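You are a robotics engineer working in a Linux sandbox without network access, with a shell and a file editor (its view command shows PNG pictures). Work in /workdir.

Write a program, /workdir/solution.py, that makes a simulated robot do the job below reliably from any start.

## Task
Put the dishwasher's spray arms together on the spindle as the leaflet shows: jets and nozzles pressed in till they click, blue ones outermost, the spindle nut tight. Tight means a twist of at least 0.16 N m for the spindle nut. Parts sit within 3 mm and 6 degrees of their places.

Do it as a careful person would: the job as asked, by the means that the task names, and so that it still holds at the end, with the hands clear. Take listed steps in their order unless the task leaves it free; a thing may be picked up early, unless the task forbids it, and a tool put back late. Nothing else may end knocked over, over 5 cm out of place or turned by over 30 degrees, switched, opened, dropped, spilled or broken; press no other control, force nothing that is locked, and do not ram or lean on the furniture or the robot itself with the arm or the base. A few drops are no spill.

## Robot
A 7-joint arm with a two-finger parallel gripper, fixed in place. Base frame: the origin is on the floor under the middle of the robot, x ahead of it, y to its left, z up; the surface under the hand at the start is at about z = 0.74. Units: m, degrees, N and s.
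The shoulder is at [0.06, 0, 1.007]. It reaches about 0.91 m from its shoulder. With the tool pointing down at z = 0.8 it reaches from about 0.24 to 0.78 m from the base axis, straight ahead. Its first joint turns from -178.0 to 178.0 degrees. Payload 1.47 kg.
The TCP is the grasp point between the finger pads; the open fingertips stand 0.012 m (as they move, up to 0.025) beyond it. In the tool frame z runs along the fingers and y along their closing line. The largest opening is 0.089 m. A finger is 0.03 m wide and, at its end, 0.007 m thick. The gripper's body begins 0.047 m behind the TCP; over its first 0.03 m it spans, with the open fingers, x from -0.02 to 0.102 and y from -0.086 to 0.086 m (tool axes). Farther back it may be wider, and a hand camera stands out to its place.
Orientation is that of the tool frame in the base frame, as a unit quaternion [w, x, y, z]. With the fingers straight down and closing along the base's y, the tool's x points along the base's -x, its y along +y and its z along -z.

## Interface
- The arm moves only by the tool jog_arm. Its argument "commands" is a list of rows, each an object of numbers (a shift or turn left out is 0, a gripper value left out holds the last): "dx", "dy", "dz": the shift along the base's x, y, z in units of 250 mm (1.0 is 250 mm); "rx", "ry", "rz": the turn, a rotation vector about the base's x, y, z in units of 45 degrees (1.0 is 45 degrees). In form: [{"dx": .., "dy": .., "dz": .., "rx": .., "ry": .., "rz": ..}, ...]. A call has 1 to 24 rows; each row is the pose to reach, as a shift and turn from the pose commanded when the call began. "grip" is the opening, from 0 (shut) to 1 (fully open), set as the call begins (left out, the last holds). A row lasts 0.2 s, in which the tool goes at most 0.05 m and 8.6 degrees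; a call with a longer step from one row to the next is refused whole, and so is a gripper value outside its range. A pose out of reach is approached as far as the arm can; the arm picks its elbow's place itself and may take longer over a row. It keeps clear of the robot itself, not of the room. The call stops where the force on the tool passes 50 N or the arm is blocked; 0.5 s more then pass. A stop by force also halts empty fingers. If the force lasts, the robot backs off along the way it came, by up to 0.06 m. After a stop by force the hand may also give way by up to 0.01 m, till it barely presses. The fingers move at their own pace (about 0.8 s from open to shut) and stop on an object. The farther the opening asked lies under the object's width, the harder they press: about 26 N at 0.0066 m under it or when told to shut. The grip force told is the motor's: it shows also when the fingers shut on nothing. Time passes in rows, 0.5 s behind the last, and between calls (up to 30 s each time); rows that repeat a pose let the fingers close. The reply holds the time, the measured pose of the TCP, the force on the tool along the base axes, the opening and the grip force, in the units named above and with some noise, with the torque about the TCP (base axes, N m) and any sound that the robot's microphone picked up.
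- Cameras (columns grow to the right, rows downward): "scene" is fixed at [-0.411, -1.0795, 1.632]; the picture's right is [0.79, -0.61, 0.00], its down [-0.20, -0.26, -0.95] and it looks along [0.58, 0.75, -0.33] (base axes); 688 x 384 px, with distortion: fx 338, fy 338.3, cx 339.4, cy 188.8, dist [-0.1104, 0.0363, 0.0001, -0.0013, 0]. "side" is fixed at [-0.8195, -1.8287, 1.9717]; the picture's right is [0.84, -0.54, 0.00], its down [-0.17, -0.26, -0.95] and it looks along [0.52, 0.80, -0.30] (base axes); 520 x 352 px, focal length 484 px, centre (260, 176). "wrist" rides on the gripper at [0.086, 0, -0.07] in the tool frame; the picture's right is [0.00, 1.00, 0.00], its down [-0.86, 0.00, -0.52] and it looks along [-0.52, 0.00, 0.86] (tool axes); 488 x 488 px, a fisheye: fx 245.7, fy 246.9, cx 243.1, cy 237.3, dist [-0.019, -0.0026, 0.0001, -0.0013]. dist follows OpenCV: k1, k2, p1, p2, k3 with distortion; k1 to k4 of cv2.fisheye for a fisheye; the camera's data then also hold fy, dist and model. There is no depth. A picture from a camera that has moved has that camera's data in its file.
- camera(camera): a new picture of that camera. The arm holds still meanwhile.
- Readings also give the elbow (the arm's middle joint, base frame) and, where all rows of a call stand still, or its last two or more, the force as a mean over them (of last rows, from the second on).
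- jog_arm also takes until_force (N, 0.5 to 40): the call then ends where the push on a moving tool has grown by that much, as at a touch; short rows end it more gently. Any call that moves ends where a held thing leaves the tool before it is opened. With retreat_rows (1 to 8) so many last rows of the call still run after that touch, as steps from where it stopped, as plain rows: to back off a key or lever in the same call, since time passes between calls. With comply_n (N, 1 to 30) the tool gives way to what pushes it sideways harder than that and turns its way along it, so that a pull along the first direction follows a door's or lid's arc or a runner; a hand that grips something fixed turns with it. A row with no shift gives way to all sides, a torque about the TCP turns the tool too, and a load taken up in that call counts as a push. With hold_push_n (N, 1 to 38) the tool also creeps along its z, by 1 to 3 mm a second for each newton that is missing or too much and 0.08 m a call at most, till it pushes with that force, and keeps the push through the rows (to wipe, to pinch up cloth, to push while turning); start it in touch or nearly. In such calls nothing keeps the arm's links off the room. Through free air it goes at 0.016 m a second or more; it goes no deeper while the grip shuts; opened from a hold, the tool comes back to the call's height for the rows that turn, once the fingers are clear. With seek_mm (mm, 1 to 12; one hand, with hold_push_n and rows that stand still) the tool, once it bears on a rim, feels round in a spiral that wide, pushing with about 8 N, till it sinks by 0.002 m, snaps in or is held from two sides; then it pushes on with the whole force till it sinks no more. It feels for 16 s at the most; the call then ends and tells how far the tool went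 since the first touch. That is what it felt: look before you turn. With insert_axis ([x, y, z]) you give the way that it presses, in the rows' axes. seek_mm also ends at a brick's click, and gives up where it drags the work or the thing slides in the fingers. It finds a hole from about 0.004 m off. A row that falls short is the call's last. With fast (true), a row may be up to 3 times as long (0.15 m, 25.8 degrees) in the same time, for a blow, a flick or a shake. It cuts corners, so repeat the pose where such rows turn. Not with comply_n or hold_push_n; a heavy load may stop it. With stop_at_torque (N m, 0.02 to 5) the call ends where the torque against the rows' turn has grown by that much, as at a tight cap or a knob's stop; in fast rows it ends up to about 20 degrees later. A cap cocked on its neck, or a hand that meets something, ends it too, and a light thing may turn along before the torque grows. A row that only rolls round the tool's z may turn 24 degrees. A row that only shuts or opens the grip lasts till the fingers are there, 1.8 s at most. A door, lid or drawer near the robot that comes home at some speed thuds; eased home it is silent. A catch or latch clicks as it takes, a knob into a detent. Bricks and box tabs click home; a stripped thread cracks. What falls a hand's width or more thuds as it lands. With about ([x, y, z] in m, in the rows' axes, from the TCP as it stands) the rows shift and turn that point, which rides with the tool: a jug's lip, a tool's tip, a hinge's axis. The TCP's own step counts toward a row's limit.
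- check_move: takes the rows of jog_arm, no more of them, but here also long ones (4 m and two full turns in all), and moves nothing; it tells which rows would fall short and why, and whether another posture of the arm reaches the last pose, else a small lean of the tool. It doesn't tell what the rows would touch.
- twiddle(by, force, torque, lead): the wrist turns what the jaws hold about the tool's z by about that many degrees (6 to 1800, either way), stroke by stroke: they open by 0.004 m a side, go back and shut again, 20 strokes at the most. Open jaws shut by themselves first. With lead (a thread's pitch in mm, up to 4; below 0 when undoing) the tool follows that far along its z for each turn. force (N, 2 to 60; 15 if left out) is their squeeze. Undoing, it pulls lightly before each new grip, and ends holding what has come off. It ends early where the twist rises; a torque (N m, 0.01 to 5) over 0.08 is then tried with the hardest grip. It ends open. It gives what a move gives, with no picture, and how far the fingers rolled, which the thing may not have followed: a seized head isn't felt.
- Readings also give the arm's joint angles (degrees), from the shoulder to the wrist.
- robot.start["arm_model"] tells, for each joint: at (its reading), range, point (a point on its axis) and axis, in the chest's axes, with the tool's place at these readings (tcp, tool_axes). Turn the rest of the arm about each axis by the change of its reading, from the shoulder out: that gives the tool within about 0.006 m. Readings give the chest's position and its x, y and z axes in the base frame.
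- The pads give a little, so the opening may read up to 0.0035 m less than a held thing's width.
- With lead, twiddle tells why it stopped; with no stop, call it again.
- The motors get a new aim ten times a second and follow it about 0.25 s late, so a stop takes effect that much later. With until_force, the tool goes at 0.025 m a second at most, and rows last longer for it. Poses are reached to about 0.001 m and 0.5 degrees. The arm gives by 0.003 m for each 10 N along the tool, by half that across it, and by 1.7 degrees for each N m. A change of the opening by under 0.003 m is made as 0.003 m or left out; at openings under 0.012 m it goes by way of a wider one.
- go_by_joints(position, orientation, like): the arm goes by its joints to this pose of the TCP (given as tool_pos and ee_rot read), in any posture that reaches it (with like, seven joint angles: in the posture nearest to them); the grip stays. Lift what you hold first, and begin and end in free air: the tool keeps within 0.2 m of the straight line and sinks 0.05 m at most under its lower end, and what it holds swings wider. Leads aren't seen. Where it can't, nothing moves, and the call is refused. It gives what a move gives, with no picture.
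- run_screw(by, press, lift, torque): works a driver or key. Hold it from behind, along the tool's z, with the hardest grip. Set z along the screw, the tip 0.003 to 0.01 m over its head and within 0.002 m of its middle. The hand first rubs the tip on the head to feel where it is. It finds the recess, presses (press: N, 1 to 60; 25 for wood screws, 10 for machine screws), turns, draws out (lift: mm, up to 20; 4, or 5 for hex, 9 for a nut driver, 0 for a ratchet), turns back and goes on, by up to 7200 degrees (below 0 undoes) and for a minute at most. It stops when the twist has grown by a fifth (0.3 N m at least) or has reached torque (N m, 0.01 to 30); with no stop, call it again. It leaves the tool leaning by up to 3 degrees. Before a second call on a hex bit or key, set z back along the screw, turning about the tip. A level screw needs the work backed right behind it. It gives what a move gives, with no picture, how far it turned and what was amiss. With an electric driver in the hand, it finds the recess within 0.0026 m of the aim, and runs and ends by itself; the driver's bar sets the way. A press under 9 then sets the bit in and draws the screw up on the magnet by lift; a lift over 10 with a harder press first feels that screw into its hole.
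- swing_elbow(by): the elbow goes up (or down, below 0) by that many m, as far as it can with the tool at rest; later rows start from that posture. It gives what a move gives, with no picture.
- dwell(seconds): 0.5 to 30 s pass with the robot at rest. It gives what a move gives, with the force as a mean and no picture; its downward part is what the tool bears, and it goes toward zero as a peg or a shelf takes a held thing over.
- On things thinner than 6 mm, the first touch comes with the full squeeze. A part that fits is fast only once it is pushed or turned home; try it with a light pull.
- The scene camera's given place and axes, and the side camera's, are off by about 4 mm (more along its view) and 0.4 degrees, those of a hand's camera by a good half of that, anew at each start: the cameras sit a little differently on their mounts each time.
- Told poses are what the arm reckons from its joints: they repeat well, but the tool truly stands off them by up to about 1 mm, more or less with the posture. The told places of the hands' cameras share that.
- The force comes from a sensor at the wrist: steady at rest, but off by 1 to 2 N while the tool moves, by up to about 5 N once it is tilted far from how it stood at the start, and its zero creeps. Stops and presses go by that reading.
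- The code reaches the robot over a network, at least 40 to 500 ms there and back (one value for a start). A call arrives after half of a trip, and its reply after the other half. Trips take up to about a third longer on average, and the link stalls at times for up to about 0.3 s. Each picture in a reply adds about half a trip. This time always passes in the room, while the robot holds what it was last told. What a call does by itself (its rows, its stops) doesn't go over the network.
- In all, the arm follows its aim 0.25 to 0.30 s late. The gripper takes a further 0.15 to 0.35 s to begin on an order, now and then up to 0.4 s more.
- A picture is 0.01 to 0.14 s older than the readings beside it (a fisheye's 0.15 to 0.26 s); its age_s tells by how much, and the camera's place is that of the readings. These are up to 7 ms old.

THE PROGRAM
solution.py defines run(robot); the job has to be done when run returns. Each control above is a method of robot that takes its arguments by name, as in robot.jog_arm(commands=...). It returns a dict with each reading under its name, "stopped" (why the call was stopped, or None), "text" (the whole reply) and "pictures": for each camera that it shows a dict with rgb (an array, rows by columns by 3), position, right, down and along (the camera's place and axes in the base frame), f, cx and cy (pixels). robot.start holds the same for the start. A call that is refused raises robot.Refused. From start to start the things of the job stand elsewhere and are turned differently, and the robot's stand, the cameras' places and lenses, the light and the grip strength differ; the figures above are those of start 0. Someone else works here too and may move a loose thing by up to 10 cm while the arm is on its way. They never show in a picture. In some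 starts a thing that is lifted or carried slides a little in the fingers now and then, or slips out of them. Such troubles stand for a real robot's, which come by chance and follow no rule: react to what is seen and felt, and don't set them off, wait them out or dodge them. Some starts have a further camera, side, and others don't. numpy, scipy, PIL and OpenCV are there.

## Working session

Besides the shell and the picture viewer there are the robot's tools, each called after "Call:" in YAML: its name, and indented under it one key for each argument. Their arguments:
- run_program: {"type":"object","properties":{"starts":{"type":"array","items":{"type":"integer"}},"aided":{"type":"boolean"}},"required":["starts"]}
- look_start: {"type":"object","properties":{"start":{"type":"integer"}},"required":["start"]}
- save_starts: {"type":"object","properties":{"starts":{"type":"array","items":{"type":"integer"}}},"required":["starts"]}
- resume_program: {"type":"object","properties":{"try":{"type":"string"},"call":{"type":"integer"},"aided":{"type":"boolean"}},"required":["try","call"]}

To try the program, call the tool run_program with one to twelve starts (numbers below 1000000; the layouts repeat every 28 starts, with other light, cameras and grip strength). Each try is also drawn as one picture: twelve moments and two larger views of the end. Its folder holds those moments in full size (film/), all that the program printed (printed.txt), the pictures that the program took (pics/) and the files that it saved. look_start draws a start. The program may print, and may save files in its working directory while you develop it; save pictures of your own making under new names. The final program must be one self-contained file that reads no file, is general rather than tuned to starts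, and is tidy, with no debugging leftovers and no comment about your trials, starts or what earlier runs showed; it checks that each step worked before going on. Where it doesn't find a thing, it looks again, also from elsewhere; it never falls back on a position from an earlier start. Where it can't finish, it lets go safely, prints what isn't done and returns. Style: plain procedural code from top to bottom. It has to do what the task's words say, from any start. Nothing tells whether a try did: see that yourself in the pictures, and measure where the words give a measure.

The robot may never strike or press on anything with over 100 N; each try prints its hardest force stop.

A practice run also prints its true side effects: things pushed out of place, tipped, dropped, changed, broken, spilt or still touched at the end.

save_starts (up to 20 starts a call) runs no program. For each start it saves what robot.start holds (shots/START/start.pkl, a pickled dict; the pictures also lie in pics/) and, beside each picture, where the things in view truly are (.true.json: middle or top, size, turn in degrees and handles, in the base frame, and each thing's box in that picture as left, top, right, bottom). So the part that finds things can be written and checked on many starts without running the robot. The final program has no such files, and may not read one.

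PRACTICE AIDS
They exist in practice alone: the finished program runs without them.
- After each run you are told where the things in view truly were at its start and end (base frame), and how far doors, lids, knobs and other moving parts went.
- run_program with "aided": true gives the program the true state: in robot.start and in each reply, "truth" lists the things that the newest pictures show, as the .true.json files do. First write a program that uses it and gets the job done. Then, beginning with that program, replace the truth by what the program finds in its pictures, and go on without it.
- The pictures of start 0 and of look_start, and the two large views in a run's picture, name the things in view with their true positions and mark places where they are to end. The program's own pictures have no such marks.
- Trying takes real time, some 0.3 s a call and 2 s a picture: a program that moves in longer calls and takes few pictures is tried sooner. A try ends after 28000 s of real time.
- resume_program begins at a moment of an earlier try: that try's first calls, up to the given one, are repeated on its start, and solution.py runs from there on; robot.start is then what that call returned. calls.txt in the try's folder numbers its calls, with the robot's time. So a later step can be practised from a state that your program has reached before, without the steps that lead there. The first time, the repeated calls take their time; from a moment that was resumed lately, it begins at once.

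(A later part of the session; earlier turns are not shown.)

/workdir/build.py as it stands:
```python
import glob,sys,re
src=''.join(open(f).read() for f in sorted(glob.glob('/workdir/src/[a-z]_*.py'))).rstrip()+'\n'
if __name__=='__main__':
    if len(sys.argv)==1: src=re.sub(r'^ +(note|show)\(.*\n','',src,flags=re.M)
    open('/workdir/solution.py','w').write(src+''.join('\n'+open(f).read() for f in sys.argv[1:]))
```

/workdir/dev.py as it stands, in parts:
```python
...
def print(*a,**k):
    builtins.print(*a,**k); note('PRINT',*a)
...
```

```bash
cd /workdir && sed -n 930,1400p solution.py
```

```text
    """The tool's pose that brings a held part to p, R."""
    turn = R @ held['R'].T
    return p - turn @ held['p'], turn


def can_seat(held):
    """Whether a grasp leaves the part's seating face free and lets the camera look down on it."""
    axis, tips = held['R'][:, 2], fingertips(girth(held['kind']))
    if held['kind'] == 'nut':
        return axis[2] < -0.998 and abs(held['p'][0]) < 0.002
    level = abs(axis[1]) < 0.25 and axis[0] > -0.1 and axis[2] < 0.1
    return level and ((tips * [1, 0, 1] - held['p']) @ axis).min() > 0.0004


def deliveries(held, seat, among, least=0.0015, limit=STRAIN):
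    """The turns about a seat's axis in which the hand can bring a held part down on it, each with its cost and posture."""
    balls, found = hand_balls(girth(held['kind']) + 0.008), []
    balls[:, 3] -= 0.003 * (balls[:, 3] < 0.004)
    below = [solid for solid in among if solid[0][2] + solid[2][2] < seat['p'][2] - 0.016]
    outward = heading(seat['R'].T @ seat['p']) - heading(held['R'].T @ (X + Z))
    for spin in (0, 180) if held['kind'] in ARMS else outward + np.arange(-90, 91, 15):
        R = seat['R'] @ rot(2, spin)
        p, turn = hand_for(held, seat['p'], R)
        gap = hand_gap(p + np.linspace(0, seat['rise'], 8)[:, None] * Z, turn, balls, among).min()
        pressed = hand_gap(*hand_for(held, seat['p'] - seat['sag'] * Z, seat['tilt'] @ R), balls, below)
        if min(gap, pressed) > least:
            q, strain = strain_at(p, turn, among, seat['rise'], limit=limit)
            if q is not None:
                found.append((strain + (max(0.012 - pressed, 0) / 0.006) ** 2 + (max(0.004 - gap, 0) / 0.003) ** 2, R, q))
    return found


def plan(part, among, weigh=lambda held: 0, skew=False, limit=STRAIN):
    """The cheapest grasp, with the cost of what follows it given by weigh; None if there is none."""
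    best, tried, body = None, 0, part_balls(part)
    if hand_gap(np.arange(0.03, 0.15, 0.01)[:, None] * Z, EYE3, body, among).min() < -0.003:
        return None
    for grasp in grasps(part, among, skew):
        if tried > 60 or (best and grasp['cost'] > best['total'] - 2):
            break
        if any(norm(grasp['p'] - p) < 0.008 and norm(turn_of(grasp['R'] @ R.T)) < 20 for p, R in WORLD['failed']):
            continue
        after = weigh(gripped(part, grasp['p'], grasp['R']))
        if np.isfinite(after) and not (best and grasp['cost'] + after > best['total']):
            q, strain = strain_at(grasp['p'], grasp['R'], among, HOVER, joints(), limit)
            tried += bool(best)
            if q is not None and not (best and grasp['cost'] + after + strain >= best['total']):
                best = dict(grasp, q=q, total=grasp['cost'] + after + strain)
    return best


def plan_direct(part, seat, among):
    """A grasp in which the part can go straight to its seat; to some seat, if none is given."""
    strains = {}

    def weigh(held):
        if not can_seat(held):
            return np.inf
        if not seat:
            return 0
        key = tuple(np.round(np.r_[held['p'] * 300, held['R'][:, 2] * 20]))
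        if key not in strains:
            strains[key] = min((way[0] for way in deliveries(held, seat, among)), default=np.inf)
        return strains[key]

    return plan(part, among, weigh)



# ---------------------------------------------------------------- looking around

def camera_over(x, y, z, pitch, yaw=0.0):
    R = tool(yaw, pitch)
    return np.array([x, y, z]) - R @ CAMERA_AT, R


def close_views(views, p, most=4):
    ranked = sorted(views, key=lambda view: -worth(view, p))
    return ranked[:1] + [view for view in ranked[1:most] if worth(view, p) > 0.1]


def locate(kind, views, low, high, yaws, avoid, model=None):
    """Finds a big thing by its outline and measures it."""
    score, p, R = search(kind, views, low, high, yaws, avoid)
    if score < 0.45:
        raise Trouble(f'the {model or kind} is not to be seen')
    freedoms = shifts(3 * MM, X, Y) + shifts(0.3 * MM, Z) + turns(2, Z) * (len(yaws) > 1)
    p, R, _ = fit(model or kind, p, R, close_views(views, p), freedoms)
    return dict(kind=model or kind, p=p, R=R)


def map_fixtures(views):
    fixed = WORLD['fixed']
    rack = locate('rack', views, (0.45, -0.4), (0.85, 0.6), range(-8, 9, 2), ())
    fixed['rack'] = block(rack['p'] + 0.008 * Z, (0.125, 0.045, 0.008), rack['R'])
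    spindle = locate('foot', views, (0.45, rack['p'][1] - 0.5), (0.85, rack['p'][1]), [0], [fixed['rack']], 'spindle')
    fixed.update({f'spindle {i}': solid for i, solid in enumerate(solids_of(spindle))})
    WORLD['spindle'] = p = np.r_[spindle['p'][:2], TABLE]
    WORLD['area'] = np.array([0.26, p[1] - 0.53]), np.array([1.0, p[1] + 0.53])


def map_arms(views, kinds):
    for kind in kinds:
        avoid = [solid for name, solid in WORLD['fixed'].items() if name != 'table']
        avoid += [solid for part in WORLD['parts'] if part['kind'] in ARMS for solid in solids_of(part)]
        WORLD['parts'].append(locate(kind, views, *WORLD['area'], np.arange(0, 180, 1.5), avoid))


def strange_things(views, side):
    """Blocks around whatever stands where the next work place begins; the longer a thing, the higher it is taken to be."""
    middle = WORLD['spindle'] + [-0.05, side * 0.53, 0]
    grid = level_grid(middle - [0.2, 0.08, 0], middle + [0.2, 0.08, 0], 2 * MM, TABLE + 0.005)
    own = clearance(grid[..., None, :], 0, [solid for part in WORLD['parts'] for solid in solids_of(part)]) < 0.015
    busy = ndimage.uniform_filter(np.abs(edge_field(close_views(views, middle, 2), grid)), 3) * ~own > 0.5
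    labels, count = ndimage.label(ndimage.binary_fill_holes(busy))
    things = []
    for patch in (grid[labels == i + 1, :2] for i in range(count)):
        if len(patch) > 30:
            half = np.maximum(np.ptp(patch, axis=0) / 2 - 0.005, 0.003)
            things.append(block(np.r_[(patch.min(0) + patch.max(0)) / 2, TABLE], np.r_[half, min(1.3 * half.max(), 0.06)]))
    return things


def map_surroundings(views):
    """Enters the leaflet, which leans back behind the spindle, and the work places to either side."""
    x, y, _ = WORLD['spindle']
    avoid = [solid for solid in solids() if solid is not WORLD['fixed']['table']]
    _, p, R = search('leaflet foot', views, (x + 0.1, y - 0.3), (1.0, y + 0.2), range(-10, 11), avoid)
    lean, near = rot(1, 29.5), close_views(views, p + 0.2 * Y, 2) + close_views(views, p - 0.2 * Y, 2)
    p, R, support = fit('leaflet', p + 0.004 * Z, R @ lean, near, shifts(3 * MM, X, Y) + turns(1, Z), (6, 4, 3, 2, 1.5))
    WORLD['fixed']['leaflet'] = block(p + R @ [0.003, 0, 0.145], (0.008, 0.212 if support > 0.8 else 0.225, 0.16), R)
    WORLD['fixed']['leaflet stand'] = block(p + R @ [0.05, 0, 0.145], (0.05, 0.195, 0.16), R)
    for side, name in ((1, 'left'), (-1, 'right')):
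        WORLD['strange'] += strange_things(views, side)
        WORLD['fixed'][f'things {name}'] = block((x + 0.05, y + side * 0.85, TABLE), (0.22, 0.25, 0.06))
        WORLD['fixed'][f'leaflet {name}'] = block((x + 0.14, y + side * 0.79, TABLE) + lean @ [0.05, 0, 0.15], (0.05, 0.3, 0.16), lean)


def scan(again):
    """Pictures of the whole work place from two rows of places above it; from other places when it is looked at again."""
    x, y, _ = WORLD['spindle']
    rows = (((0.03, 1.03, 15), (-0.17, 1.03, 18)), ((0.08, 1.0, 15), (-0.22, 0.99, 25)))[again % 2]
    asides = ((-0.3, -0.08, 0.14, 0.34), (-0.36, -0.19, 0.03, 0.22, 0.4))[again % 2]
    grip(WIDEST)
    views = []
    for (ahead, z, pitch), order in zip(rows, (1, -1)):
        for aside in asides[::order]:
            across = np.clip(y + aside, -0.42, 0.45)
            p, R = camera_over(min(x + ahead, np.sqrt(0.85 ** 2 - across ** 2)), across, z, pitch)
            (line if views else travel)(p, R)
            views.append(look())
    return views


def first_look():
    """Calibrates the camera from high above the table, and finds the spindle and the rack."""
    WORLD['fixed']['unseen'] = block((0.75, 0, TABLE), (0.5, 1.5, 0.15))
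    grip(WIDEST)
    pictures = []
    for x, y in ((0.6, -0.15), (0.6, 0.2), (0.62, 0.4), (0.68, 0), (0.6, -0.35)):
        (line if pictures else travel)(*camera_over(x, y, 1.12, 15))
        pictures.append((WORLD['robot'].camera(camera='wrist')['pictures']['wrist'], pose()[0], WORLD['now']['width']))
        if len(pictures) > 1:
            try:
                calibrate([make_view(*picture) for picture in pictures], WORLD['now']['width'])
                map_fixtures([make_view(*picture) for picture in pictures])
            except Trouble:
                continue
            del WORLD['fixed']['unseen']
            return
    raise Trouble('the spindle is not to be seen')


def survey(views):
    """Finds all the parts that are not yet in place."""
    WORLD['parts'] = mounted = [part for part in WORLD['parts'] if part.get('mounted')]
    if not mounted:
        map_fixtures(views)
    map_arms(views, [kind for kind in ARMS if not mounted_part(kind)])
    if 'leaflet' not in WORLD['fixed']:
        map_surroundings(views)
    for part in small_parts(views, *WORLD['area']):
        if part['merit'] > 1.0 and len(loose_parts(part['kind'])) < WORLD['todo'].count(part['kind']):
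            WORLD['parts'].append(part)


def arm_pose(arm, views, tilts):
    """Measures how a mounted arm has turned on the spindle, and how it tilts: about as one of the given tilts."""
    seat, facing, seen = seat_on_spindle(arm['kind'])['p'], heading(arm['R'][:, 0]), []
    WIRES['mounted arm'] = arm_edges(arm['kind'], arm['filled'])
    above = [solid for part in stacked_on(arm) for solid in solids_of(part)]
    for view in close_views(views, seat, 2):
        seen.append(dict(view, clear=view['clear'].copy()))
        for solid in above:
            blot(seen[-1]['clear'], view, hull_of(solid, 0.001))
    for turns_tried in (range(-4, 5, 2), range(-90, 90, 2)):
        tries = []
        for turn, tilt in itertools.product(turns_tried, tilts):
            R, lifted = rot(2, facing + turn) @ rot(1, tilt), seat + abs(np.radians(tilt)) * ARMS[arm['kind']]['hub'] * MM * Z
            freedoms = shifts(0.7 * MM, X, Y) + shifts(0.3 * MM, Z) + turns(3, Z) + turns(1, R[:, 1]) + turns(1.5 if tilt else 0.5, R[:, 0])
            tries.append(fit('mounted arm', lifted, R, seen, freedoms, (5, 3, 2, 1.5, 1.5)))
        p, R, support = max(tries, key=lambda t: t[2] - 0.3 * abs(t[1][2, 0]))
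        if support > 0.55:
            break
    if support < 0.4:
        raise Trouble(f"the {arm['kind']} is not to be seen on the spindle")
    return p, R


def measure_arm(arm, views):
    """Brings a mounted arm up to date. It lies level, unless what is in its holes weighs one end down."""
    weight = np.sign(round(sum(hole[0] for hole in arm['filled'] + arm['standing']), 3))
    p, R = arm_pose(arm, views, (0, 4 * weight) if weight else (0,))
    arm.update(p=np.r_[p[:2], arm['p'][2]], R=rot(2, heading(R[:, 0])), slope=R[2, 0])


def mounted_arms():
    return [arm for arm in map(mounted_part, ARMS) if arm]


def doubt_arms():
    """Has the hand keep clear of all that the mounted arms may have swept, till they are measured again."""
    if mounted_arms():
        WORLD['fixed']['swept'] = drum(WORLD['spindle'], EYE3, 0.185, 0.03, 0.125)


def look_at_arms():
    """Measures the mounted arms from above."""
    x, y, _ = WORLD['spindle']
    travel(*camera_over(x - 0.03, y, 1.06, 15))
    grip(WIDEST)
    views = [look()]
    for arm in mounted_arms()[::-1]:
        measure_arm(arm, views)
    WORLD['fixed'].pop('swept', None)
    return views


def mounted_part(kind):
    return next((part for part in WORLD['parts'] if part['kind'] == kind and part.get('mounted')), None)


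def stacked_on(arm):
    return [part for part in WORLD['parts'] if part.get('mounted') and STACK[part['kind']] > STACK[arm['kind']]]


def forget(part):
    WORLD['parts'] = [other for other in WORLD['parts'] if other is not part]


def refresh(view, centre, reach):
    """Brings the small loose parts around a place up to date with a new picture."""
    fresh = [part for part in small_parts([view], centre - reach - 0.02, centre + reach + 0.02) if part['merit'] > 1.1]
    for part in list(WORLD['parts']):
        if part['kind'] in ARMS or part.get('mounted'):
            continue
        spot = middle_of(part)
        same = next((new for new in fresh if new['kind'] == part['kind'] and norm(middle_of(new) - spot) < 0.012), None)
        flat, counts = top_view(view, TINT_OF[part['kind']], level_grid(spot - 0.012, spot + 0.012, MM, spot[2]))
        if same:
            fresh = [new for new in fresh if new is not same]
            if same['merit'] > part['merit'] - 0.15 or norm(spot - centre) < 0.012:
                part.update(same)
        elif norm((spot - centre)[:2]) < reach and counts.mean() > 0.6 and (flat * counts).mean() < 0.15:
            forget(part)
    WORLD['parts'] += [new for new in fresh if new['merit'] > 1.35 and clearance(middle_of(new)[None], 0, solids()) > 0]

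# ---------------------------------------------------------------- taking and laying down

STACK = {'ring': 35, 'wide arm': 45, 'spacer': 69, 'narrow arm': 93, 'nut': 119}
HEADINGS = {'wide arm': 90, 'narrow arm': 60}


def loose_parts(kind=None):
    return [part for part in WORLD['parts'] if not part.get('mounted') and kind in (None, part['kind'])]


def level_frame(part):
    """A frame on the part's middle that only turns about the vertical, as far as the part's shape shows that turn."""
    axis = part['R'][:, 0] if part['kind'] in ARMS else part['R'][:, 2] if is_lying(part) else X
    return np.r_[middle_of(part)[:2], 0], rot(2, heading(axis))


def follow(grasp, before, part):
    """The grasp, shifted as the part has been found to be, and turned with it unless it is askew anyway."""
    (a, A), (b, B) = level_frame(before), level_frame(part)
    turn = EYE3 if grasp['skew'] else B @ A.T
    return dict(grasp, p=b + turn @ (grasp['p'] - a), R=turn @ grasp['R'])


def look_again(part, view):
    """Brings a part and the small ones around it up to date; one that has gone calls for a new survey."""
    if part['kind'] in ARMS:
        freedoms = resting_freedoms(part['kind'], part['R'])
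        part['p'], part['R'], support = fit(part['kind'], part['p'], part['R'], [view], freedoms, (6, 4, 3, 2, 1.5))
        if support < 0.5:
            forget(part)
    refresh(view, middle_of(part), 0.06)
    if not any(part is other for other in WORLD['parts']):
        raise Trouble(f"the {part['kind']} is no longer where it was")


def take(part, grasp):
    """Picks a part up. If it does not lie as was thought, or catches on the way up, it is left and the answer is False."""
    if abs(WORLD['now']['width'] - grasp['open']) > 0.002:
        grip(grasp['open'])
    travel(grasp['p'] + HOVER * Z, grasp['R'], grasp['q'])
    before, above = dict(part), look()
    look_again(part, above)
    if norm(middle_of(part) - middle_of(before)) > 0.005 or angle_between(part['R'][:, 2], before['R'][:, 2]) > 15:
        return False
    grasp, others = follow(grasp, before, part), [s for s in solids([part]) if s is not WORLD['fixed']['table']]
    room = min(lift_gap(grasp['p'], grasp['R'], grasp['open'], others), lift_gap(grasp['p'], grasp['R'], grasp['width'], others) + 0.001)
    if room < least_room() - 0.0011:
        return False
    line(grasp['p'] + 0.035 * Z, grasp['R'])
    touched = line(grasp['p'], grasp['R'], step=0.005, until_force=5)
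    if pose()[0][2] > grasp['p'][2] + 0.003:
        WORLD['failed'].append((grasp['p'], grasp['R']))
        raise Trouble(f"the hand does not get down to the {part['kind']}")
    before, beside = dict(part), look()
    beside['clear'] = beside['open']
    freedoms = resting_freedoms(part['kind'], part['R']) + shifts(MM, Z)
    support = fit(part['kind'], part['p'], part['R'], [beside], freedoms)[2]
    p, R, _ = fit(part['kind'], part['p'], part['R'], [above, beside], freedoms)
    shows = support > 0.28 and norm((p - part['p'])[:2]) < 0.003
    if shows:
        part.update(p=p, R=R)
        grasp = follow(grasp, before, part)
        if not touched and norm(grasp['p'] - WORLD['aim'][0]) > 0.7 * MM:
            line(grasp['p'], grasp['R'])
    if shows or any(norm(grasp['p'] - tried) < 0.03 for tried, _ in WORLD['failed']):
        if (0.012 if grasp['skew'] else grasp['width'] - 0.004) < grip(0) < grasp['width'] + 0.003:
            forget(part)
            low, WORLD['held'] = WORLD['aim'][0], dict(gripped(part, *pose()), width=WORLD['now']['width'], origin=middle_of(part))
            if not line(low + HOVER * Z, until_force=15):
                return True
            line(low, step=0.005)
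            WORLD.update(held=None, parts=WORLD['parts'] + [part])
        grip(grasp['open'])
    WORLD['failed'].append((grasp['p'], grasp['R']))
    line(pose()[0] + HOVER * Z)
    look_again(part, look())
    return False


def held_pose():
    p, R = pose()
    return p + R @ WORLD['held']['p'], R @ WORLD['held']['R']


def let_go(play=0.008):
    WORLD['held'] = None
    grip(WORLD['now']['width'] + play)


def seat_on_spindle(kind):
    return dict(p=WORLD['spindle'] + STACK[kind] * MM * Z, R=rot(2, HEADINGS.get(kind, 0)), rise=(142 - STACK[kind]) * MM,
                sag=0, tilt=EYE3)


def seat_in_arm(arm, hole):
    """A hole in a mounted arm that lies level. Under a push there the arm tips on its hub, so that the hole sags and tilts outward."""
    sizes, outward = ARMS[arm['kind']], arm['R'][:, 0] * np.sign(hole[0])
    raised = arm['slope'] * hole[0] + abs(arm['slope']) * sizes['hub'] * MM
    return dict(p=arm['p'] + arm['R'] @ hole, R=arm['R'], raised=raised, rise=0.025 + max(raised, 0), outward=outward,
                sag=sizes['tips'] * (abs(hole[0]) - sizes['hub'] * MM), tilt=swing(Z, Z + sizes['tips'] * outward))


def arms_to_come(kind):
    """The solids of the arms, with their jets, that go on the spindle before a part of this kind has its turn."""
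    earlier = list(COUNTS)[:list(COUNTS).index(kind)]
    return [solid for arm in ARMS if arm in earlier and not mounted_part(arm)
            for solid in solids_of(dict(seat_on_spindle(arm), kind=arm, filled=holes_of(arm)))]


def ways_to_lay(held):
    """Poses of the tool that lay a held part on free table in front of the spindle, the nearest first."""
    kind, axis, down = held['kind'], held['R'][:, 2], held['down']
    if kind in PLUGS and abs(axis @ down) > 0.5:
        down = unit(Z - axis * axis[2] - 0.1 * X)
    elif kind not in PLUGS and abs(axis[2]) > 0.5:
        down = axis * np.sign(axis[2])
    if down[2] < 0.6:
        down = 0.6 * Z + 0.8 * unit(down * [1, 1, 0])
    down = unit(np.minimum(down, [0.18 * down[2], 1, 1]))
    (x, y, _), (here, facing) = WORLD['spindle'], pose()
    spots = level_grid((0.38, y - 0.36), (x - 0.06, y + 0.37), 0.02, TABLE).reshape(-1, 3)
    others, body, ways = [s for s in solids() if s is not WORLD['fixed']['table']], part_balls(held), []
    for yaw in range(0, 360, 30):
        R = tool(yaw) @ swing(down, Z)
        lowest = (np.vstack([hull_of_part(held), fingertips(held['width'])]) @ R.T)[:, 2].min()
        places = spots - R @ middle_of(held) * [1, 1, 0] - lowest * Z
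        room = hand_gap(places, R, body, others)
        cost = (norm(places - here) / 0.2 + norm(turn_of(R @ facing.T)) / 120 + (0.05 - room) / 0.015
                + np.maximum(np.abs(norm(spots[:, :2]) - 0.52) - 0.08, 0) / 0.04 + np.maximum(spots[:, 0] - x + 0.14, 0) / 0.04)
        ways += [(c, p, R) for c, p, gap in zip(cost, places, room) if gap > 0.012]
    return sorted(ways, key=lambda way: way[0])


def settled(kind, p, R):
    """A part as it comes to rest when it is let go just over the table."""
    part = dict(kind=kind, p=p, R=R, merit=0)
    axis, middle = R[:, 2], middle_of(part)
    turn = swing(axis, axis * [1, 1, 0] if is_lying(part) else Z * np.sign(axis[2]))
    part.update(p=middle + turn @ (p - middle), R=turn @ R)
    return dict(part, p=part['p'] + (TABLE - hull_of_part(part)[:, 2].min()) * Z)


def place_to_lay(held, seat):
    """A pose and a posture that lay the held part where the hand can get at it later on; if possible, so that it can go straight to its seat."""
    among, fallback, tried = solids(), None, 0
    later, balls = among + arms_to_come(held['kind']), np.vstack([hand_balls(held['width'] + 0.014), part_balls(held)])
    above = [solid for solid in later if solid is not WORLD['fixed']['table']]
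    for _, p, R in ways_to_lay(held)[:600]:
        laid = settled(held['kind'], p + R @ held['p'], R @ held['R'])
        if any(norm(middle_of(laid) - spot) < 0.04 for spot in [held['origin'], *WORLD['taken']]):
            continue
        if hand_gap(p + np.linspace(0, 0.1, 6)[:, None] * Z, R, balls, above).min() < 0.008:
            continue
        q, strain = strain_at(p, R, among, 0.035, joints())
        if strain < 4 and plan_direct(laid, seat, later):
            return p, R, q
        if strain < 4 and not fallback and plan(laid, later):
            fallback = p, R, q
        tried += bool(fallback)
        if tried > 80:
            break
    if not fallback:
        raise Trouble(f"there is no free place for the {held['kind']}")
    return fallback


def lay_down(seat=None):
    """Lays the held part on free table, with a view to the seat that it is to go to."""
    held = WORLD['held']
    p, R, q = place_to_lay(held, seat)
    travel(p + 0.035 * Z, R, q)
    view = look()
    measure_held(view)
    spot, balls = p + R @ middle_of(held), np.vstack([hand_balls(held['width'] + 0.014), part_balls(held)])
    refresh(view, spot, 0.05)
    if hand_gap(p, R, balls, [s for part in loose_parts() for s in solids_of(part)]) > 0.002:
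        line(p - 0.002 * Z, R, step=0.004, until_force=5)
    if pose()[0][2] > p[2] + (0.006 if len(WORLD['taken']) < 2 else 0.02):
        WORLD['taken'].append(spot)
        raise Trouble('something has been put in the way')
    WORLD.update(taken=[], parts=WORLD['parts'] + [settled(held['kind'], *held_pose())])
    let_go(0.012)
    line(pose()[0] + 0.04 * Z)


def way_to_turn(arm, headings):
    """The tool's places and turns, and its first posture, that bring a mounted arm to the first of these headings that the hand can manage."""
    sizes, axle, width = ARMS[arm['kind']], np.r_[arm['p'][:2], 0], girth(arm['kind'])
    end = (sizes['reach'] - 20) * MM
    among, fixed, ways = solids([arm]), solids([arm, *stacked_on(arm)]), []
    hand, lifts = hand_balls(width + 0.016), np.linspace(0, 0.04, 3)[:, None] * Z
    for to in headings:
        by = wrapped(2 * (to - heading(arm['R'][:, 0]))) / 2
        sweep = rot(2, np.linspace(0, by, int(abs(by) / 8) + 2))
        for x, yaw, pitch in itertools.product((0.08, -0.08, 0.11, -0.11, end, -end), (0, 180), (0, 25, -10)):
            R = tool(heading(arm['R'][:, 0]) + yaw, pitch)
            p = arm['p'] + arm['R'] @ [x, 0, 0.008 - sizes['tips'] * (abs(x) - sizes['hub'] * MM)] - R[:, 2] * tip_of(width)
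            path, facings = axle + sweep @ (p - axle), sweep @ R
            if min(hand_gap(p + lifts, R, hand, among).min(), hand_gap(path + lifts[:, None], facings, hand, fixed).min()) > 0.003:
                q, strain = strain_at(p, R, among, 0.04, joints())
                final, last = best_posture(path[-1], facings[-1], fixed, q, 1 / 10)
                if q is not None and last < STRAIN and norm(final - q) < 30 + 1.5 * abs(by):
                    ways.append((max(strain, last) + abs(pitch) / 20 - 10 * abs(x), path, facings, q))
        if ways:
```

```bash
cd /workdir && sed -n 1400,1851p solution.py
```

```text
        if ways:
            return min(ways, key=lambda way: way[0])[1:]
    return None


def turn_arm(arm, headings):
    """Takes a mounted arm by one end and turns it, and with it what lies on it. An arm that covers it is turned off it first."""
    way, upper, width = way_to_turn(arm, headings), mounted_arms()[-1], girth(arm['kind'])
    if not way and upper is not arm:
        turn_arm(upper, heading(arm['R'][:, 0]) + np.array([-45, 45]))
        way = way_to_turn(arm, headings)
    if not way:
        raise Trouble(f"the hand cannot turn the {arm['kind']}")
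    path, facings, q = way
    grip(width + 0.016)
    travel(path[0] + 0.04 * Z, facings[0], q)
    if line(path[0], step=0.005, until_force=5) or abs(grip(0) - width) > 0.003:
        raise Trouble(f"the {arm['kind']} could not be taken")
    for p, R in zip(path[1:], facings[1:]):
        line(p, R)
    for part in [arm, *stacked_on(arm)]:
        part['R'] = facings[-1] @ facings[0].T @ part['R']
    grip(width + 0.016)
    line(path[-1] + 0.04 * Z)
    doubt_arms()
    look_at_arms()


def uncover(arm):
    """Turns a mounted arm off the strip of table that it hides."""
    turn_arm(arm, heading(arm['R'][:, 0]) + np.array([45, -45]))


def any_grasp(part, among):
    """A grasp that will do to lay a part elsewhere, upright if it has a flat face: if need be askew, or with the arm near its limits."""
    for limit, skew in itertools.product((STRAIN, 1.8 * STRAIN), (False, True)[:1 + is_lying(part)]):
        grasp = plan(part, among, lambda held: 5 * (part['kind'] not in PLUGS and abs(held['R'][2, 2]) < 0.55), skew, limit)
        if grasp:
            return grasp
    return None


def hindrances(part):
    """The loose parts close to a part; first those without which the hand could get at it."""
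    gaps = [(clearance(middle_of(part)[None], 0, solids_of(other)), other) for other in loose_parts() if other is not part]
    near = [other for gap, other in sorted(gaps, key=lambda pair: pair[0]) if gap < 0.05]
    return sorted(near, key=lambda other: not any_grasp(part, solids([part, other])))


def move_aside(part, seat=None):
    """Lays a part elsewhere; if the hand cannot get at it, what is in the way is moved or turned first. False if nothing helps."""
    grasp, arms = any_grasp(part, solids([part])), mounted_arms()
    if not grasp and arms and any_grasp(part, solids([part, *arms])):
        bearing = heading(middle_of(part) - WORLD['spindle'])
        look_at_arms()
        for arm in arms:
            if abs(wrapped(2 * (heading(arm['R'][:, 0]) - bearing))) < 100:
                turn_arm(arm, bearing + np.array([90, 60, -60, 45, -45]))
        grasp = any_grasp(part, solids([part]))
    for thing in [part] if grasp else hindrances(part):
        grasp = grasp or any_grasp(thing, solids([thing]))
        if grasp:
            if take(thing, grasp):
                lay_down(seat if thing is part else None)
            return True
    return False


def square_arms():
    """Turns the mounted arms to the headings that the leaflet shows."""
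    for arm in mounted_arms():
        if abs(wrapped(2 * (heading(arm['R'][:, 0]) - HEADINGS[arm['kind']]))) > 2 * 3:
            turn_arm(arm, [HEADINGS[arm['kind']]])


def clear_the_way():
    """Lays aside the parts that the arms would put out of reach once they are on the spindle."""
    for _ in range(20):
        for part in loose_parts():
            if part['kind'] != 'wide arm' and not part.get('handy'):
                grasp = plan(part, solids([part]) + arms_to_come(part['kind']))
                part['handy'] = bool(grasp) and (grasp['total'] < 3 or grasp['total'] < (plan(part, solids([part])) or grasp)['total'] + 1.5)
                if not part['handy'] and move_aside(part):
                    break
                part['handy'] = True
        else:
            return


def fetch(kind, seat):
    """Takes a part of this kind in a grasp that suits its seat; one that lies badly is first laid elsewhere."""
    for _ in range(6):
        parts = sorted(loose_parts(kind), key=lambda part: abs(norm(part['p'][:2]) - 0.52))
        if not parts:
            if WORLD['failures'] > 1 and mounted_arms():
                uncover(mounted_arms()[0])
            raise Trouble(f'no {kind} is to be seen')
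        for part in parts:
            grasp = plan_direct(part, seat, solids([part]))
            if grasp:
                break
        if not grasp:
            if not any(move_aside(part, seat) for part in parts):
                WORLD['failed'] = []
                raise Trouble(f'the hand cannot get at the {kind}')
            square_arms()
        elif take(part, grasp):
            return
    raise Trouble(f'no {kind} could be taken')


# ---------------------------------------------------------------- putting parts in place

def measure_held(view):
    """Measures how the held part sits in the fingers: as before, slid by its weight or by a push, or swung between the pads."""
    held = WORLD['held']
    kind, p, R = held['kind'], held['p'], held['R']
    seen = dict(view, eye=WORLD['eye'], axes=WORLD['axes'], clear=view['open'])
    ray, square = unit(middle_of(held) - WORLD['eye']), shifts(0.4 * MM, Y) + turns(1, X, Z)
    tries = [fit(kind, p, R, [seen], shifts(MM, np.cross(ray, Y)) + shifts(0.2 * MM, ray) + turns(1, Y) + square)]
    for way, slides in ((-Z @ view['R'], (0, 3, 6, 9)), (held['down'], (3, 6, 9)), (R[:, 2], (3, 6, 9, 12))):
        way = unit(way * [1, 0, 1])
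        freedoms = shifts(2 * MM, way) + shifts(0.5 * MM, np.cross(way, Y)) + turns(3, Y) + square
        tries += [fit(kind, p + slide * MM * way, R, [seen], freedoms) for slide in slides]
    for turn in rot(1, (12, -12, 24, -24, 36, -36, 50, -50)) if kind in PLUGS else ():
        freedoms = shifts(1.5 * MM, np.cross(ray, Y)) + shifts(0.5 * MM, ray) + turns(5, Y) + square
        tries.append(fit(kind, p + 0.006 * (R - turn @ R)[:, 2], turn @ R, [seen], freedoms))
    p, R, support = max(tries, key=lambda t: t[2] - (t is not tries[0]) * (0.1 + norm(t[0] - held['p']) / 0.04))
    sure = support > (0.45 if kind in PLUGS else 0.2)
    if sure:
        held['p'], held['R'] = p, R
    return sure


def hover(held, seat):
    """Brings a held part, or a face of the fingers, over a seat. False if the hand has no room there."""
    ways = deliveries(held, seat, solids(), -0.0005, 1.5 * STRAIN)
    if ways:
        _, R, q = min(ways, key=lambda way: way[0] + norm(way[2] - joints()) / 150)
        travel(*hand_for(held, seat['p'] + seat['rise'] * Z, R), q)
        WORLD['unloaded'] = np.array(WORLD['now']['wrist_force'])
    return bool(ways)


def carry(seat):
    """Brings the held part over its seat, and returns a picture from there that shows it as it was thought to be."""
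    held = WORLD['held']
    for _ in range(3):
        if not hover(held, seat):
            raise Trouble(f"the {held['kind']} cannot be brought to its place in this grasp")
        before, view = dict(held), look()
        if measure_held(view) and norm(held['p'] - before['p']) < 0.003 and angle_between(held['R'][:, 2], before['R'][:, 2]) < 4:
            return view
    raise Trouble(f"the {held['kind']} has shifted in the fingers")


def aimed(held, p, axis=Z):
    """The tool's pose that puts a held part at p with its axis along the given one, by the least turn."""
    R = WORLD['aim'][1] @ held['R']
    return hand_for(held, p, swing(R[:, 2], axis) @ R)


def height_over(p):
    return held_pose()[0][2] - p[2]


def lower(by, force, step=0.003):
    """Goes down till something bears with this force."""
    return line(WORLD['aim'][0] - by * Z, step=step, until_force=force)


def thread_on(kind):
    """Lowers a ring, an arm or a sleeve down the spindle till it bears on its seat."""
    seat = seat_on_spindle(kind)
    fetch(kind, seat)
    carry(seat)
    line(*aimed(WORLD['held'], seat['p'] + (seat['rise'] - 0.008) * Z))
    for _ in range(7):
        lower(height_over(seat['p']) + 0.008, 7, 0.005)
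        if height_over(seat['p']) < 0.012:
            turn = wrapped(2 * (heading(held_pose()[1][:, 0]) - heading(seat['R'][:, 0]))) / 2
            WORLD['parts'].append(dict(kind=kind, p=seat['p'], R=rot(2, turn) @ seat['R'], mounted=True, slope=0, filled=[], standing=[]))
            let_go(0.012)
            line(pose()[0] + 0.03 * Z)
            return
        seek(6, 4)
    raise Trouble(f'the {kind} sticks on the spindle')


def standing_proud(kind, arm, hole, views):
    """How far a jet or a nozzle stands proud of its hole; None if there is none."""
    seat, tilt = seat_in_arm(arm, hole), arm['R'] @ rot(1, -np.degrees(arm['slope']))
    base = seat['p'] + seat['raised'] * Z + hole[2] * (tilt[:, 2] - Z)
    PROFILES['head'], RIMS['head'] = PROFILES[kind][3:], RIMS[kind]
    freedoms = shifts(0.7 * MM, X, Y) + shifts(1.5 * MM, Z) + turns(2, X, Y)
    p, _, support = max((fit('head', base + h * MM * Z, tilt, close_views(views, base, 2), freedoms) for h in (0, 2.5, 5, 7.5)), key=lambda t: t[2])
    return p[2] - base[2] if support > 0.52 else None


def push_home(kind, arm, hole):
    """Presses a jet or a nozzle that stands in its hole with the shut fingers, with their ends or their side."""
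    top = PROFILES[kind][-1][1] * MM
    faces = [dict(kind=kind, p=(tip_of(0) + top) * Z, R=rot(0, 180)), dict(kind=kind, p=np.array([-0.0145 - top, 0, tip_of(0) - 0.01]), R=rot(1, 90))]
    grip(0)
    for force in (22, 29, 36):
        seat = seat_in_arm(arm, hole)
        face = next((face for face in faces if hover(face, dict(seat, rise=seat['rise'] + 0.01))), None)
        if not face:
            raise Trouble(f'the hand has no room to press the {kind}')
        measure_arm(arm, [look()])
        seat = seat_in_arm(arm, hole)
        line(*aimed(face, seat['p'] + (seat['rise'] - 0.013) * Z + MM * seat['outward'], seat['tilt'] @ Z))
        lower(0.045, force, 0.002)
        line(pose()[0] + (seat['sag'] + 0.008) * Z, step=0.004)
        line(pose()[0] + 0.025 * Z)
        if WORLD['clicked']:
            return
    proud = standing_proud(kind, arm, hole, look_at_arms())
    if proud is None:
        arm['standing'] = []
    if proud is None or proud > 0.002:
        raise Trouble(f'the {kind} does not click')


def tip_from(arm, hole):
    """By a new picture, the way from a hole to the tip of the jet or nozzle that presses on the arm, and the camera's ray there."""
    view = look()
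    if not measure_held(view):
        raise Trouble(f"the {WORLD['held']['kind']} has shifted in the fingers")
    p, R = arm_pose(arm, [view], [np.sign(hole[0]) * np.degrees(ARMS[arm['kind']]['tips'])])
    at, turn = held_pose()
    tip = at - 0.010 * turn[:, 2]
    return tip - p - R @ hole, tip - view['eye']


def enter(arm, hole, attempt):
    """Brings the held jet or nozzle into its hole; True once it has sunk in.

    A tip that meets the rim of a hole kicks a light arm aside. So a nozzle, and a jet that has missed, is set down on the
    hub's side of the hole, where its push steadies the arm, and is slid outward from there.
    """
    held, seat = WORLD['held'], seat_in_arm(arm, hole)
    axis, short = seat['tilt'] @ Z, 0.004 if attempt or held['kind'] == 'nozzle' else 0
    spot, low = seat['p'] - short * seat['outward'] + 0.010 * axis, seat['p'] - seat['sag'] * Z
    line(*aimed(held, spot + (seat['rise'] - 0.019) * Z, axis))
    lower(seat['rise'] + seat['sag'], 5 if short else 8)
    if WORLD['clicked'] or (not short and 0 < height_over(low) < 0.0055):
        return True
    miss, ray = tip_from(arm, hole)
    if miss[2] + height_over(low) < 0.004 and norm(miss[:2]) < 0.005:
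        return True
    error = ray * (miss @ axis) / (ray @ axis)
    if norm(error) > 0.006:
        return False
    held['p'], miss = held['p'] - error @ pose()[1], miss - error
    inward, aside = -miss @ seat['outward'], norm(np.cross(miss, seat['outward']))
    if inward > 0.012 or aside > max(0.6 * inward, MM):
        return False
    deck, least = pose()[0][2], 0.004
    slide(0.3 * MM * seat['outward'] - miss, 3)
    borne = lower(0.012, 5, 0.002)
    if attempt and deck - pose()[0][2] < least:
        seek(8, 3)
        least = 0.0065
    return WORLD['clicked'] or (borne and deck - pose()[0][2] > least)


def set_in(kind, arm, hole):
    """Fetches a jet or a nozzle, sets it into its hole and pushes as hard as the fingers hold it.

    Without a click it may as well stand on the arm's deck, so it is set in twice more before the fingers let go.
    """
    fetch(kind, seat_in_arm(arm, hole))
    held, pushes = WORLD['held'], 0
    for attempt in range(6):
        measure_arm(arm, [carry(seat_in_arm(arm, hole))])
        seat = seat_in_arm(arm, hole)
        if enter(arm, hole, attempt):
            pushes += 1
            if not WORLD['clicked']:
                lower(0.03, 19, 0.002)
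            if WORLD['clicked'] or pushes == 3:
                break
        line(pose()[0] + (seat['rise'] - height_over(seat['p'])) * Z, step=0.006)
    else:
        raise Trouble(f'the {kind} does not find its hole')
    WORLD['held'], arm['standing'] = None, [hole]
    askew = wrapped(2 * (heading(arm['R'][:, 0]) - HEADINGS[arm['kind']])) / 2
    if abs(askew) < 3:
        arm.update(p=seat_on_spindle(arm['kind'])['p'], R=rot(2, -askew) @ arm['R'])
    line(*aimed(held, seat_in_arm(arm, hole)['p']), step=0.005)
    let_go()
    line(WORLD['aim'][0] + 0.03 * Z)


def press_in(kind, arm, hole):
    """Puts a jet or a nozzle into its hole, or goes on with one that stands there, till it has clicked."""
    missing = WORLD['failures'] and len(loose_parts(kind)) < WORLD['todo'].count(kind)
    if missing and standing_proud(kind, arm, hole, look_at_arms()) is not None:
        arm['standing'] = [hole]
    if not WORLD['clicked'] and not arm['standing']:
        set_in(kind, arm, hole)
    if not WORLD['clicked']:
        push_home(kind, arm, hole)
    arm.update(filled=arm['filled'] + [hole], standing=[])


def nut_height():
    """How high the nut stands on the spindle, by a picture taken between the open fingers; None if it does not show."""
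    view, guess = look(), pose()[0][2] - TABLE - tip_of(girth('nut')) - 0.002
    freedoms = shifts(0.5 * MM, X, Y) + shifts(2 * MM, Z) + turns(1, X, Y)
    p, _, support = max((fit('nut', WORLD['spindle'] + (guess + h * MM) * Z, EYE3, [view], freedoms) for h in (0, 3, -3, 6, -6)), key=lambda t: t[2])
    return p[2] - TABLE if support > 0.35 else None


def start_nut():
    """Sets the nut on the spindle's thread."""
    seat = seat_on_spindle('nut')
    fetch('nut', seat)
    carry(seat)
    line(*aimed(WORLD['held'], seat['p'] + 0.011 * Z))
    for _ in range(3):
        lower(height_over(seat['p']) + 0.005, 4, 0.002)
        if height_over(seat['p']) < 0.0035:
            WORLD['parts'].append(dict(kind='nut', p=seat['p'], R=EYE3, mounted=True, grasp=pose()))
            WORLD['held'] = None
            return
        seek(5, 3)
    raise Trouble('the nut does not go onto the spindle')


def screw_on():
    """Turns the nut down the spindle's thread till it is tight; where it binds or does not catch, it is turned back first."""
    if not mounted_part('nut'):
        start_nut()
    else:
        p, R = mounted_part('nut')['grasp']
        grip(girth('nut') + 0.014)
        travel(p + 0.04 * Z, R)
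        line(p - 0.003 * Z, step=0.004, until_force=4)
    before = np.inf
    for _ in range(8):
        tight = 'twist' in (command('twiddle', by=1260, lead=1.25, torque=0.28)['stopped'] or '')
        if WORLD['now']['width'] < girth('nut'):
            forget(mounted_part('nut'))
            raise Trouble('the nut has come off the spindle')
        height = nut_height()
        if tight and (height is None or height < 0.1145):
            line(pose()[0] + 0.04 * Z)
            return
        if tight or (height is not None and height > max(before - MM, 0.116)):
            command('twiddle', by=-270, lead=-1.25)
            grip(0)
            lower(0.006, 4, 0.002)
        before = height or before
    raise Trouble('the nut does not get tight')


# ---------------------------------------------------------------- the job

def steps():
    """The leaflet's steps, each as the part's kind and, for a jet or a nozzle, its arm and hole."""
    wide, narrow = holes_of('wide arm'), holes_of('narrow arm')
    return ([('ring', None, None), ('wide arm', None, None)]
            + [('grey jet', 'wide arm', hole) for hole in wide[:4]] + [('blue jet', 'wide arm', hole) for hole in wide[4:]]
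            + [('spacer', None, None), ('narrow arm', None, None)]
            + [('nozzle', 'narrow arm', hole) for hole in narrow] + [('nut', None, None)])


def inspect(arm):
    """Looks at a filled arm from above, and tells of any jet or nozzle that does not show in its place."""
    views = look_at_arms()
    for kind, name, hole in steps():
        if name == arm['kind'] and standing_proud(kind, arm, hole, views) is None:
            print(f'a {kind} in the {name} has clicked, but does not show in its place')


def do_step(kind, arm, hole):
    if kind != 'nut' and mounted_part(kind):
        return
    if kind == 'wide arm':
        clear_the_way()
    if kind in ('spacer', 'nut') and WORLD['failures'] < 2 and not mounted_part(kind):
        inspect(mounted_arms()[-1])
        square_arms()
    if kind == 'nut':
        screw_on()
    elif arm:
        press_in(kind, mounted_part(arm), hole)
    else:
        thread_on(kind)


def free_hand():
    """After a step has gone wrong: lets go of what is fixed, takes the hand up, and lays down what it still carries."""
    command('dwell', seconds=1)
    if WORLD['held'] and (WORLD['clicked'] or WORLD['now']['width'] < WORLD['held']['width'] - 0.004):
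        WORLD['held'] = None
    if not WORLD['held'] and WORLD['now']['grip_force'] > 5 and WORLD['now']['width'] > 0.004:
        let_go()
    if pose()[0][2] < TABLE + 0.17:
        line(pose()[0] + 0.03 * Z, step=0.01)
    doubt_arms()
    if WORLD['held']:
        lay_down()


def take_stock(again):
    """Looks over the whole work place, and finds the parts that are still to be put in."""
    if 'spindle' not in WORLD:
        first_look()
    if mounted_arms():
        look_at_arms()
    survey(scan(again))


def withdraw():
    """Ends with the hand empty and well above the table."""
    try:
        free_hand()
    except Trouble:
        if WORLD['held']:
            lower(pose()[0][2] - TABLE, 5, 0.005)
            let_go(0.012)
    travel(*camera_over(0.5, 0, 1.12, 15))


def run(robot):
    WORLD.update(robot=robot, now=robot.start, eye=CAMERA_AT, axes=CAMERA_AXES, parts=[], strange=[], held=None, failed=[], taken=[], clicked=False,
                 failures=0, todo=[step[0] for step in steps()], fixed={'table': block((0.65, 0, TABLE - 0.1), (0.42, 1.5, 0.1))})
    WORLD['aim'] = pose()
    todo, known = steps(), False
    while todo and WORLD['failures'] < 8:
        try:
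            if WORLD['failures']:
                free_hand()
            if not known:
                take_stock(max(WORLD['failures'] - 1, 0))
                known = True
            do_step(*todo[0])
            todo.pop(0)
            WORLD.update(failures=0, clicked=False, todo=[step[0] for step in todo])
        except (Trouble, ValueError) as trouble:
            print(f'{todo[0][0]}: {trouble}')
            WORLD['failures'] += 1
            known = False
    if todo:
        print('not done:', ', '.join(WORLD['todo']))
    try:
        withdraw()
    except (Trouble, ValueError) as trouble:
        print(trouble)
```

```bash
cd /workdir && cat > tmp/unused.py <<'EOF'
import ast,re,builtins,symtable
src=open('/workdir/solution.py').read()
t=ast.parse(src)
loads=[n.id for n in ast.walk(t) if isinstance(n,ast.Name) and isinstance(n.ctx,ast.Load)]
top=set()
for n in t.body:
    if isinstance(n,(ast.FunctionDef,ast.ClassDef)):
        top.add(n.name)
        if n.name not in loads and n.name!='run': print('unused def',n.name)
    elif isinstance(n,ast.Assign):
        for x in ast.walk(n):
            if isinstance(x,ast.Name) and isinstance(x.ctx,ast.Store):
                top.add(x.id)
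                if x.id not in loads: print('unused global',x.id)
    elif isinstance(n,(ast.Import,ast.ImportFrom)):
        for a in n.names:
            top.add(a.asname or a.name)
            if (a.asname or a.name) not in loads: print('unused import',a.name)
for f in ast.walk(t):
    if isinstance(f,ast.FunctionDef):
        st={n.id for n in ast.walk(f) if isinstance(n,ast.Name) and isinstance(n.ctx,ast.Store)}|{a.arg for a in f.args.args}
        ld={n.id for n in ast.walk(f) if isinstance(n,ast.Name) and isinstance(n.ctx,ast.Load)}
        for v in st-ld-{'_'}: print('unused local',f.name,v)
def walk(tab):
    for s in tab.get_symbols():
        if s.is_global() and s.is_referenced() and s.get_name() not in top and not hasattr(builtins,s.get_name()): print('undefined',tab.get_name(),s.get_name())
    for c in tab.get_children(): walk(c)
walk(symtable.symtable(src,'s','exec'))
print('longest',max(map(len,src.split('\n'))))
for m in re.finditer(r'\n+# -----',src):
    if m.group().count('\n')!=3: print('spacing',src[:m.end()].count('\n')+1,m.group().count('\n'))
EOF
python3 tmp/unused.py; ls src; for f in src/*.py; do echo $f; tail -c 30 $f | od -c | tail -3 | head -2; done
```

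```text
longest 150
spacing 821 2
spacing 999 4
spacing 1197 2
a_head.py
b_arm.py
c_world.py
d_fit.py
e_shapes.py
f_see.py
g_move.py
h_plan.py
i_survey.py
j_job.py
src/a_head.py
0000000   2   ,       y   a   w   )       @       r   o   t   (   1   ,
0000020       -   9   0       -       t   i   l   t   )  \n  \n
src/b_arm.py
0000000   q   [   b   e   s   t   ]   ,       f   l   o   a   t   (   s
0000020   t   r   a   i   n   [   b   e   s   t   ]   )  \n  \n
src/c_world.py
0000000   -   1   ,       -   2   )   ,       b   a   l   l   s   [   :
0000020   ,       3   ]   ,       a   m   o   n   g   )  \n  \n
src/d_fit.py
0000000   t   e   p   )       <       0   .   7   )       /       m   a
0000020   x   (   s   e   e   n   ,       1   2   )   )  \n  \n
src/e_shapes.py
0000000   ,       4   0   )       f   o   r       y       i   n       (
0000020   -   2   1   0   ,       2   1   0   )   ]   )  \n  \n
src/f_see.py
0000000   p   p   e   n   d   (   p   a   r   t   )  \n                
0000020   r   e   t   u   r   n       p   a   r   t   s  \n  \n
src/g_move.py
0000000   t   h   e       a   r   m       d   o   e   s       n   o   t
0000020       g   e   t       t   h   e   r   e   '   )  \n  \n
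src/h_plan.py
0000000   r   n       p   l   a   n   (   p   a   r   t   ,       a   m
0000020   o   n   g   ,       w   e   i   g   h   )  \n  \n  \n
src/i_survey.py
0000000   e   w   )   [   N   o   n   e   ]   ,       0   ,       s   o
0000020   l   i   d   s   (   )   )       >       0   ]  \n  \n
src/j_job.py
0000000   o   u   b   l   e   :  \n                                   p
0000020   r   i   n   t   (   t   r   o   u   b   l   e   )  \n
```

```bash
cd /workdir && python3 - <<'EOF'
import glob
fs=sorted(glob.glob('src/[a-z]_*.py'))
for f in fs:
    s=open(f).read().strip('\n')
    open(f,'w').write(s+('\n\n\n' if f!=fs[-1] else '\n'))
EOF
cp solution.py tmp/final_before_spacing.py; python3 build.py && python3 -m py_compile solution.py && python3 tmp/unused.py && diff tmp/final_before_spacing.py solution.py; md5sum solution.py; cp solution.py tmp/final_040.py
```

```text
longest 150
820a821
> 
998d998
< 
1195a1196
> 
a1c524dc9defec3a6a47b87db8bcfcf2  solution.py
```

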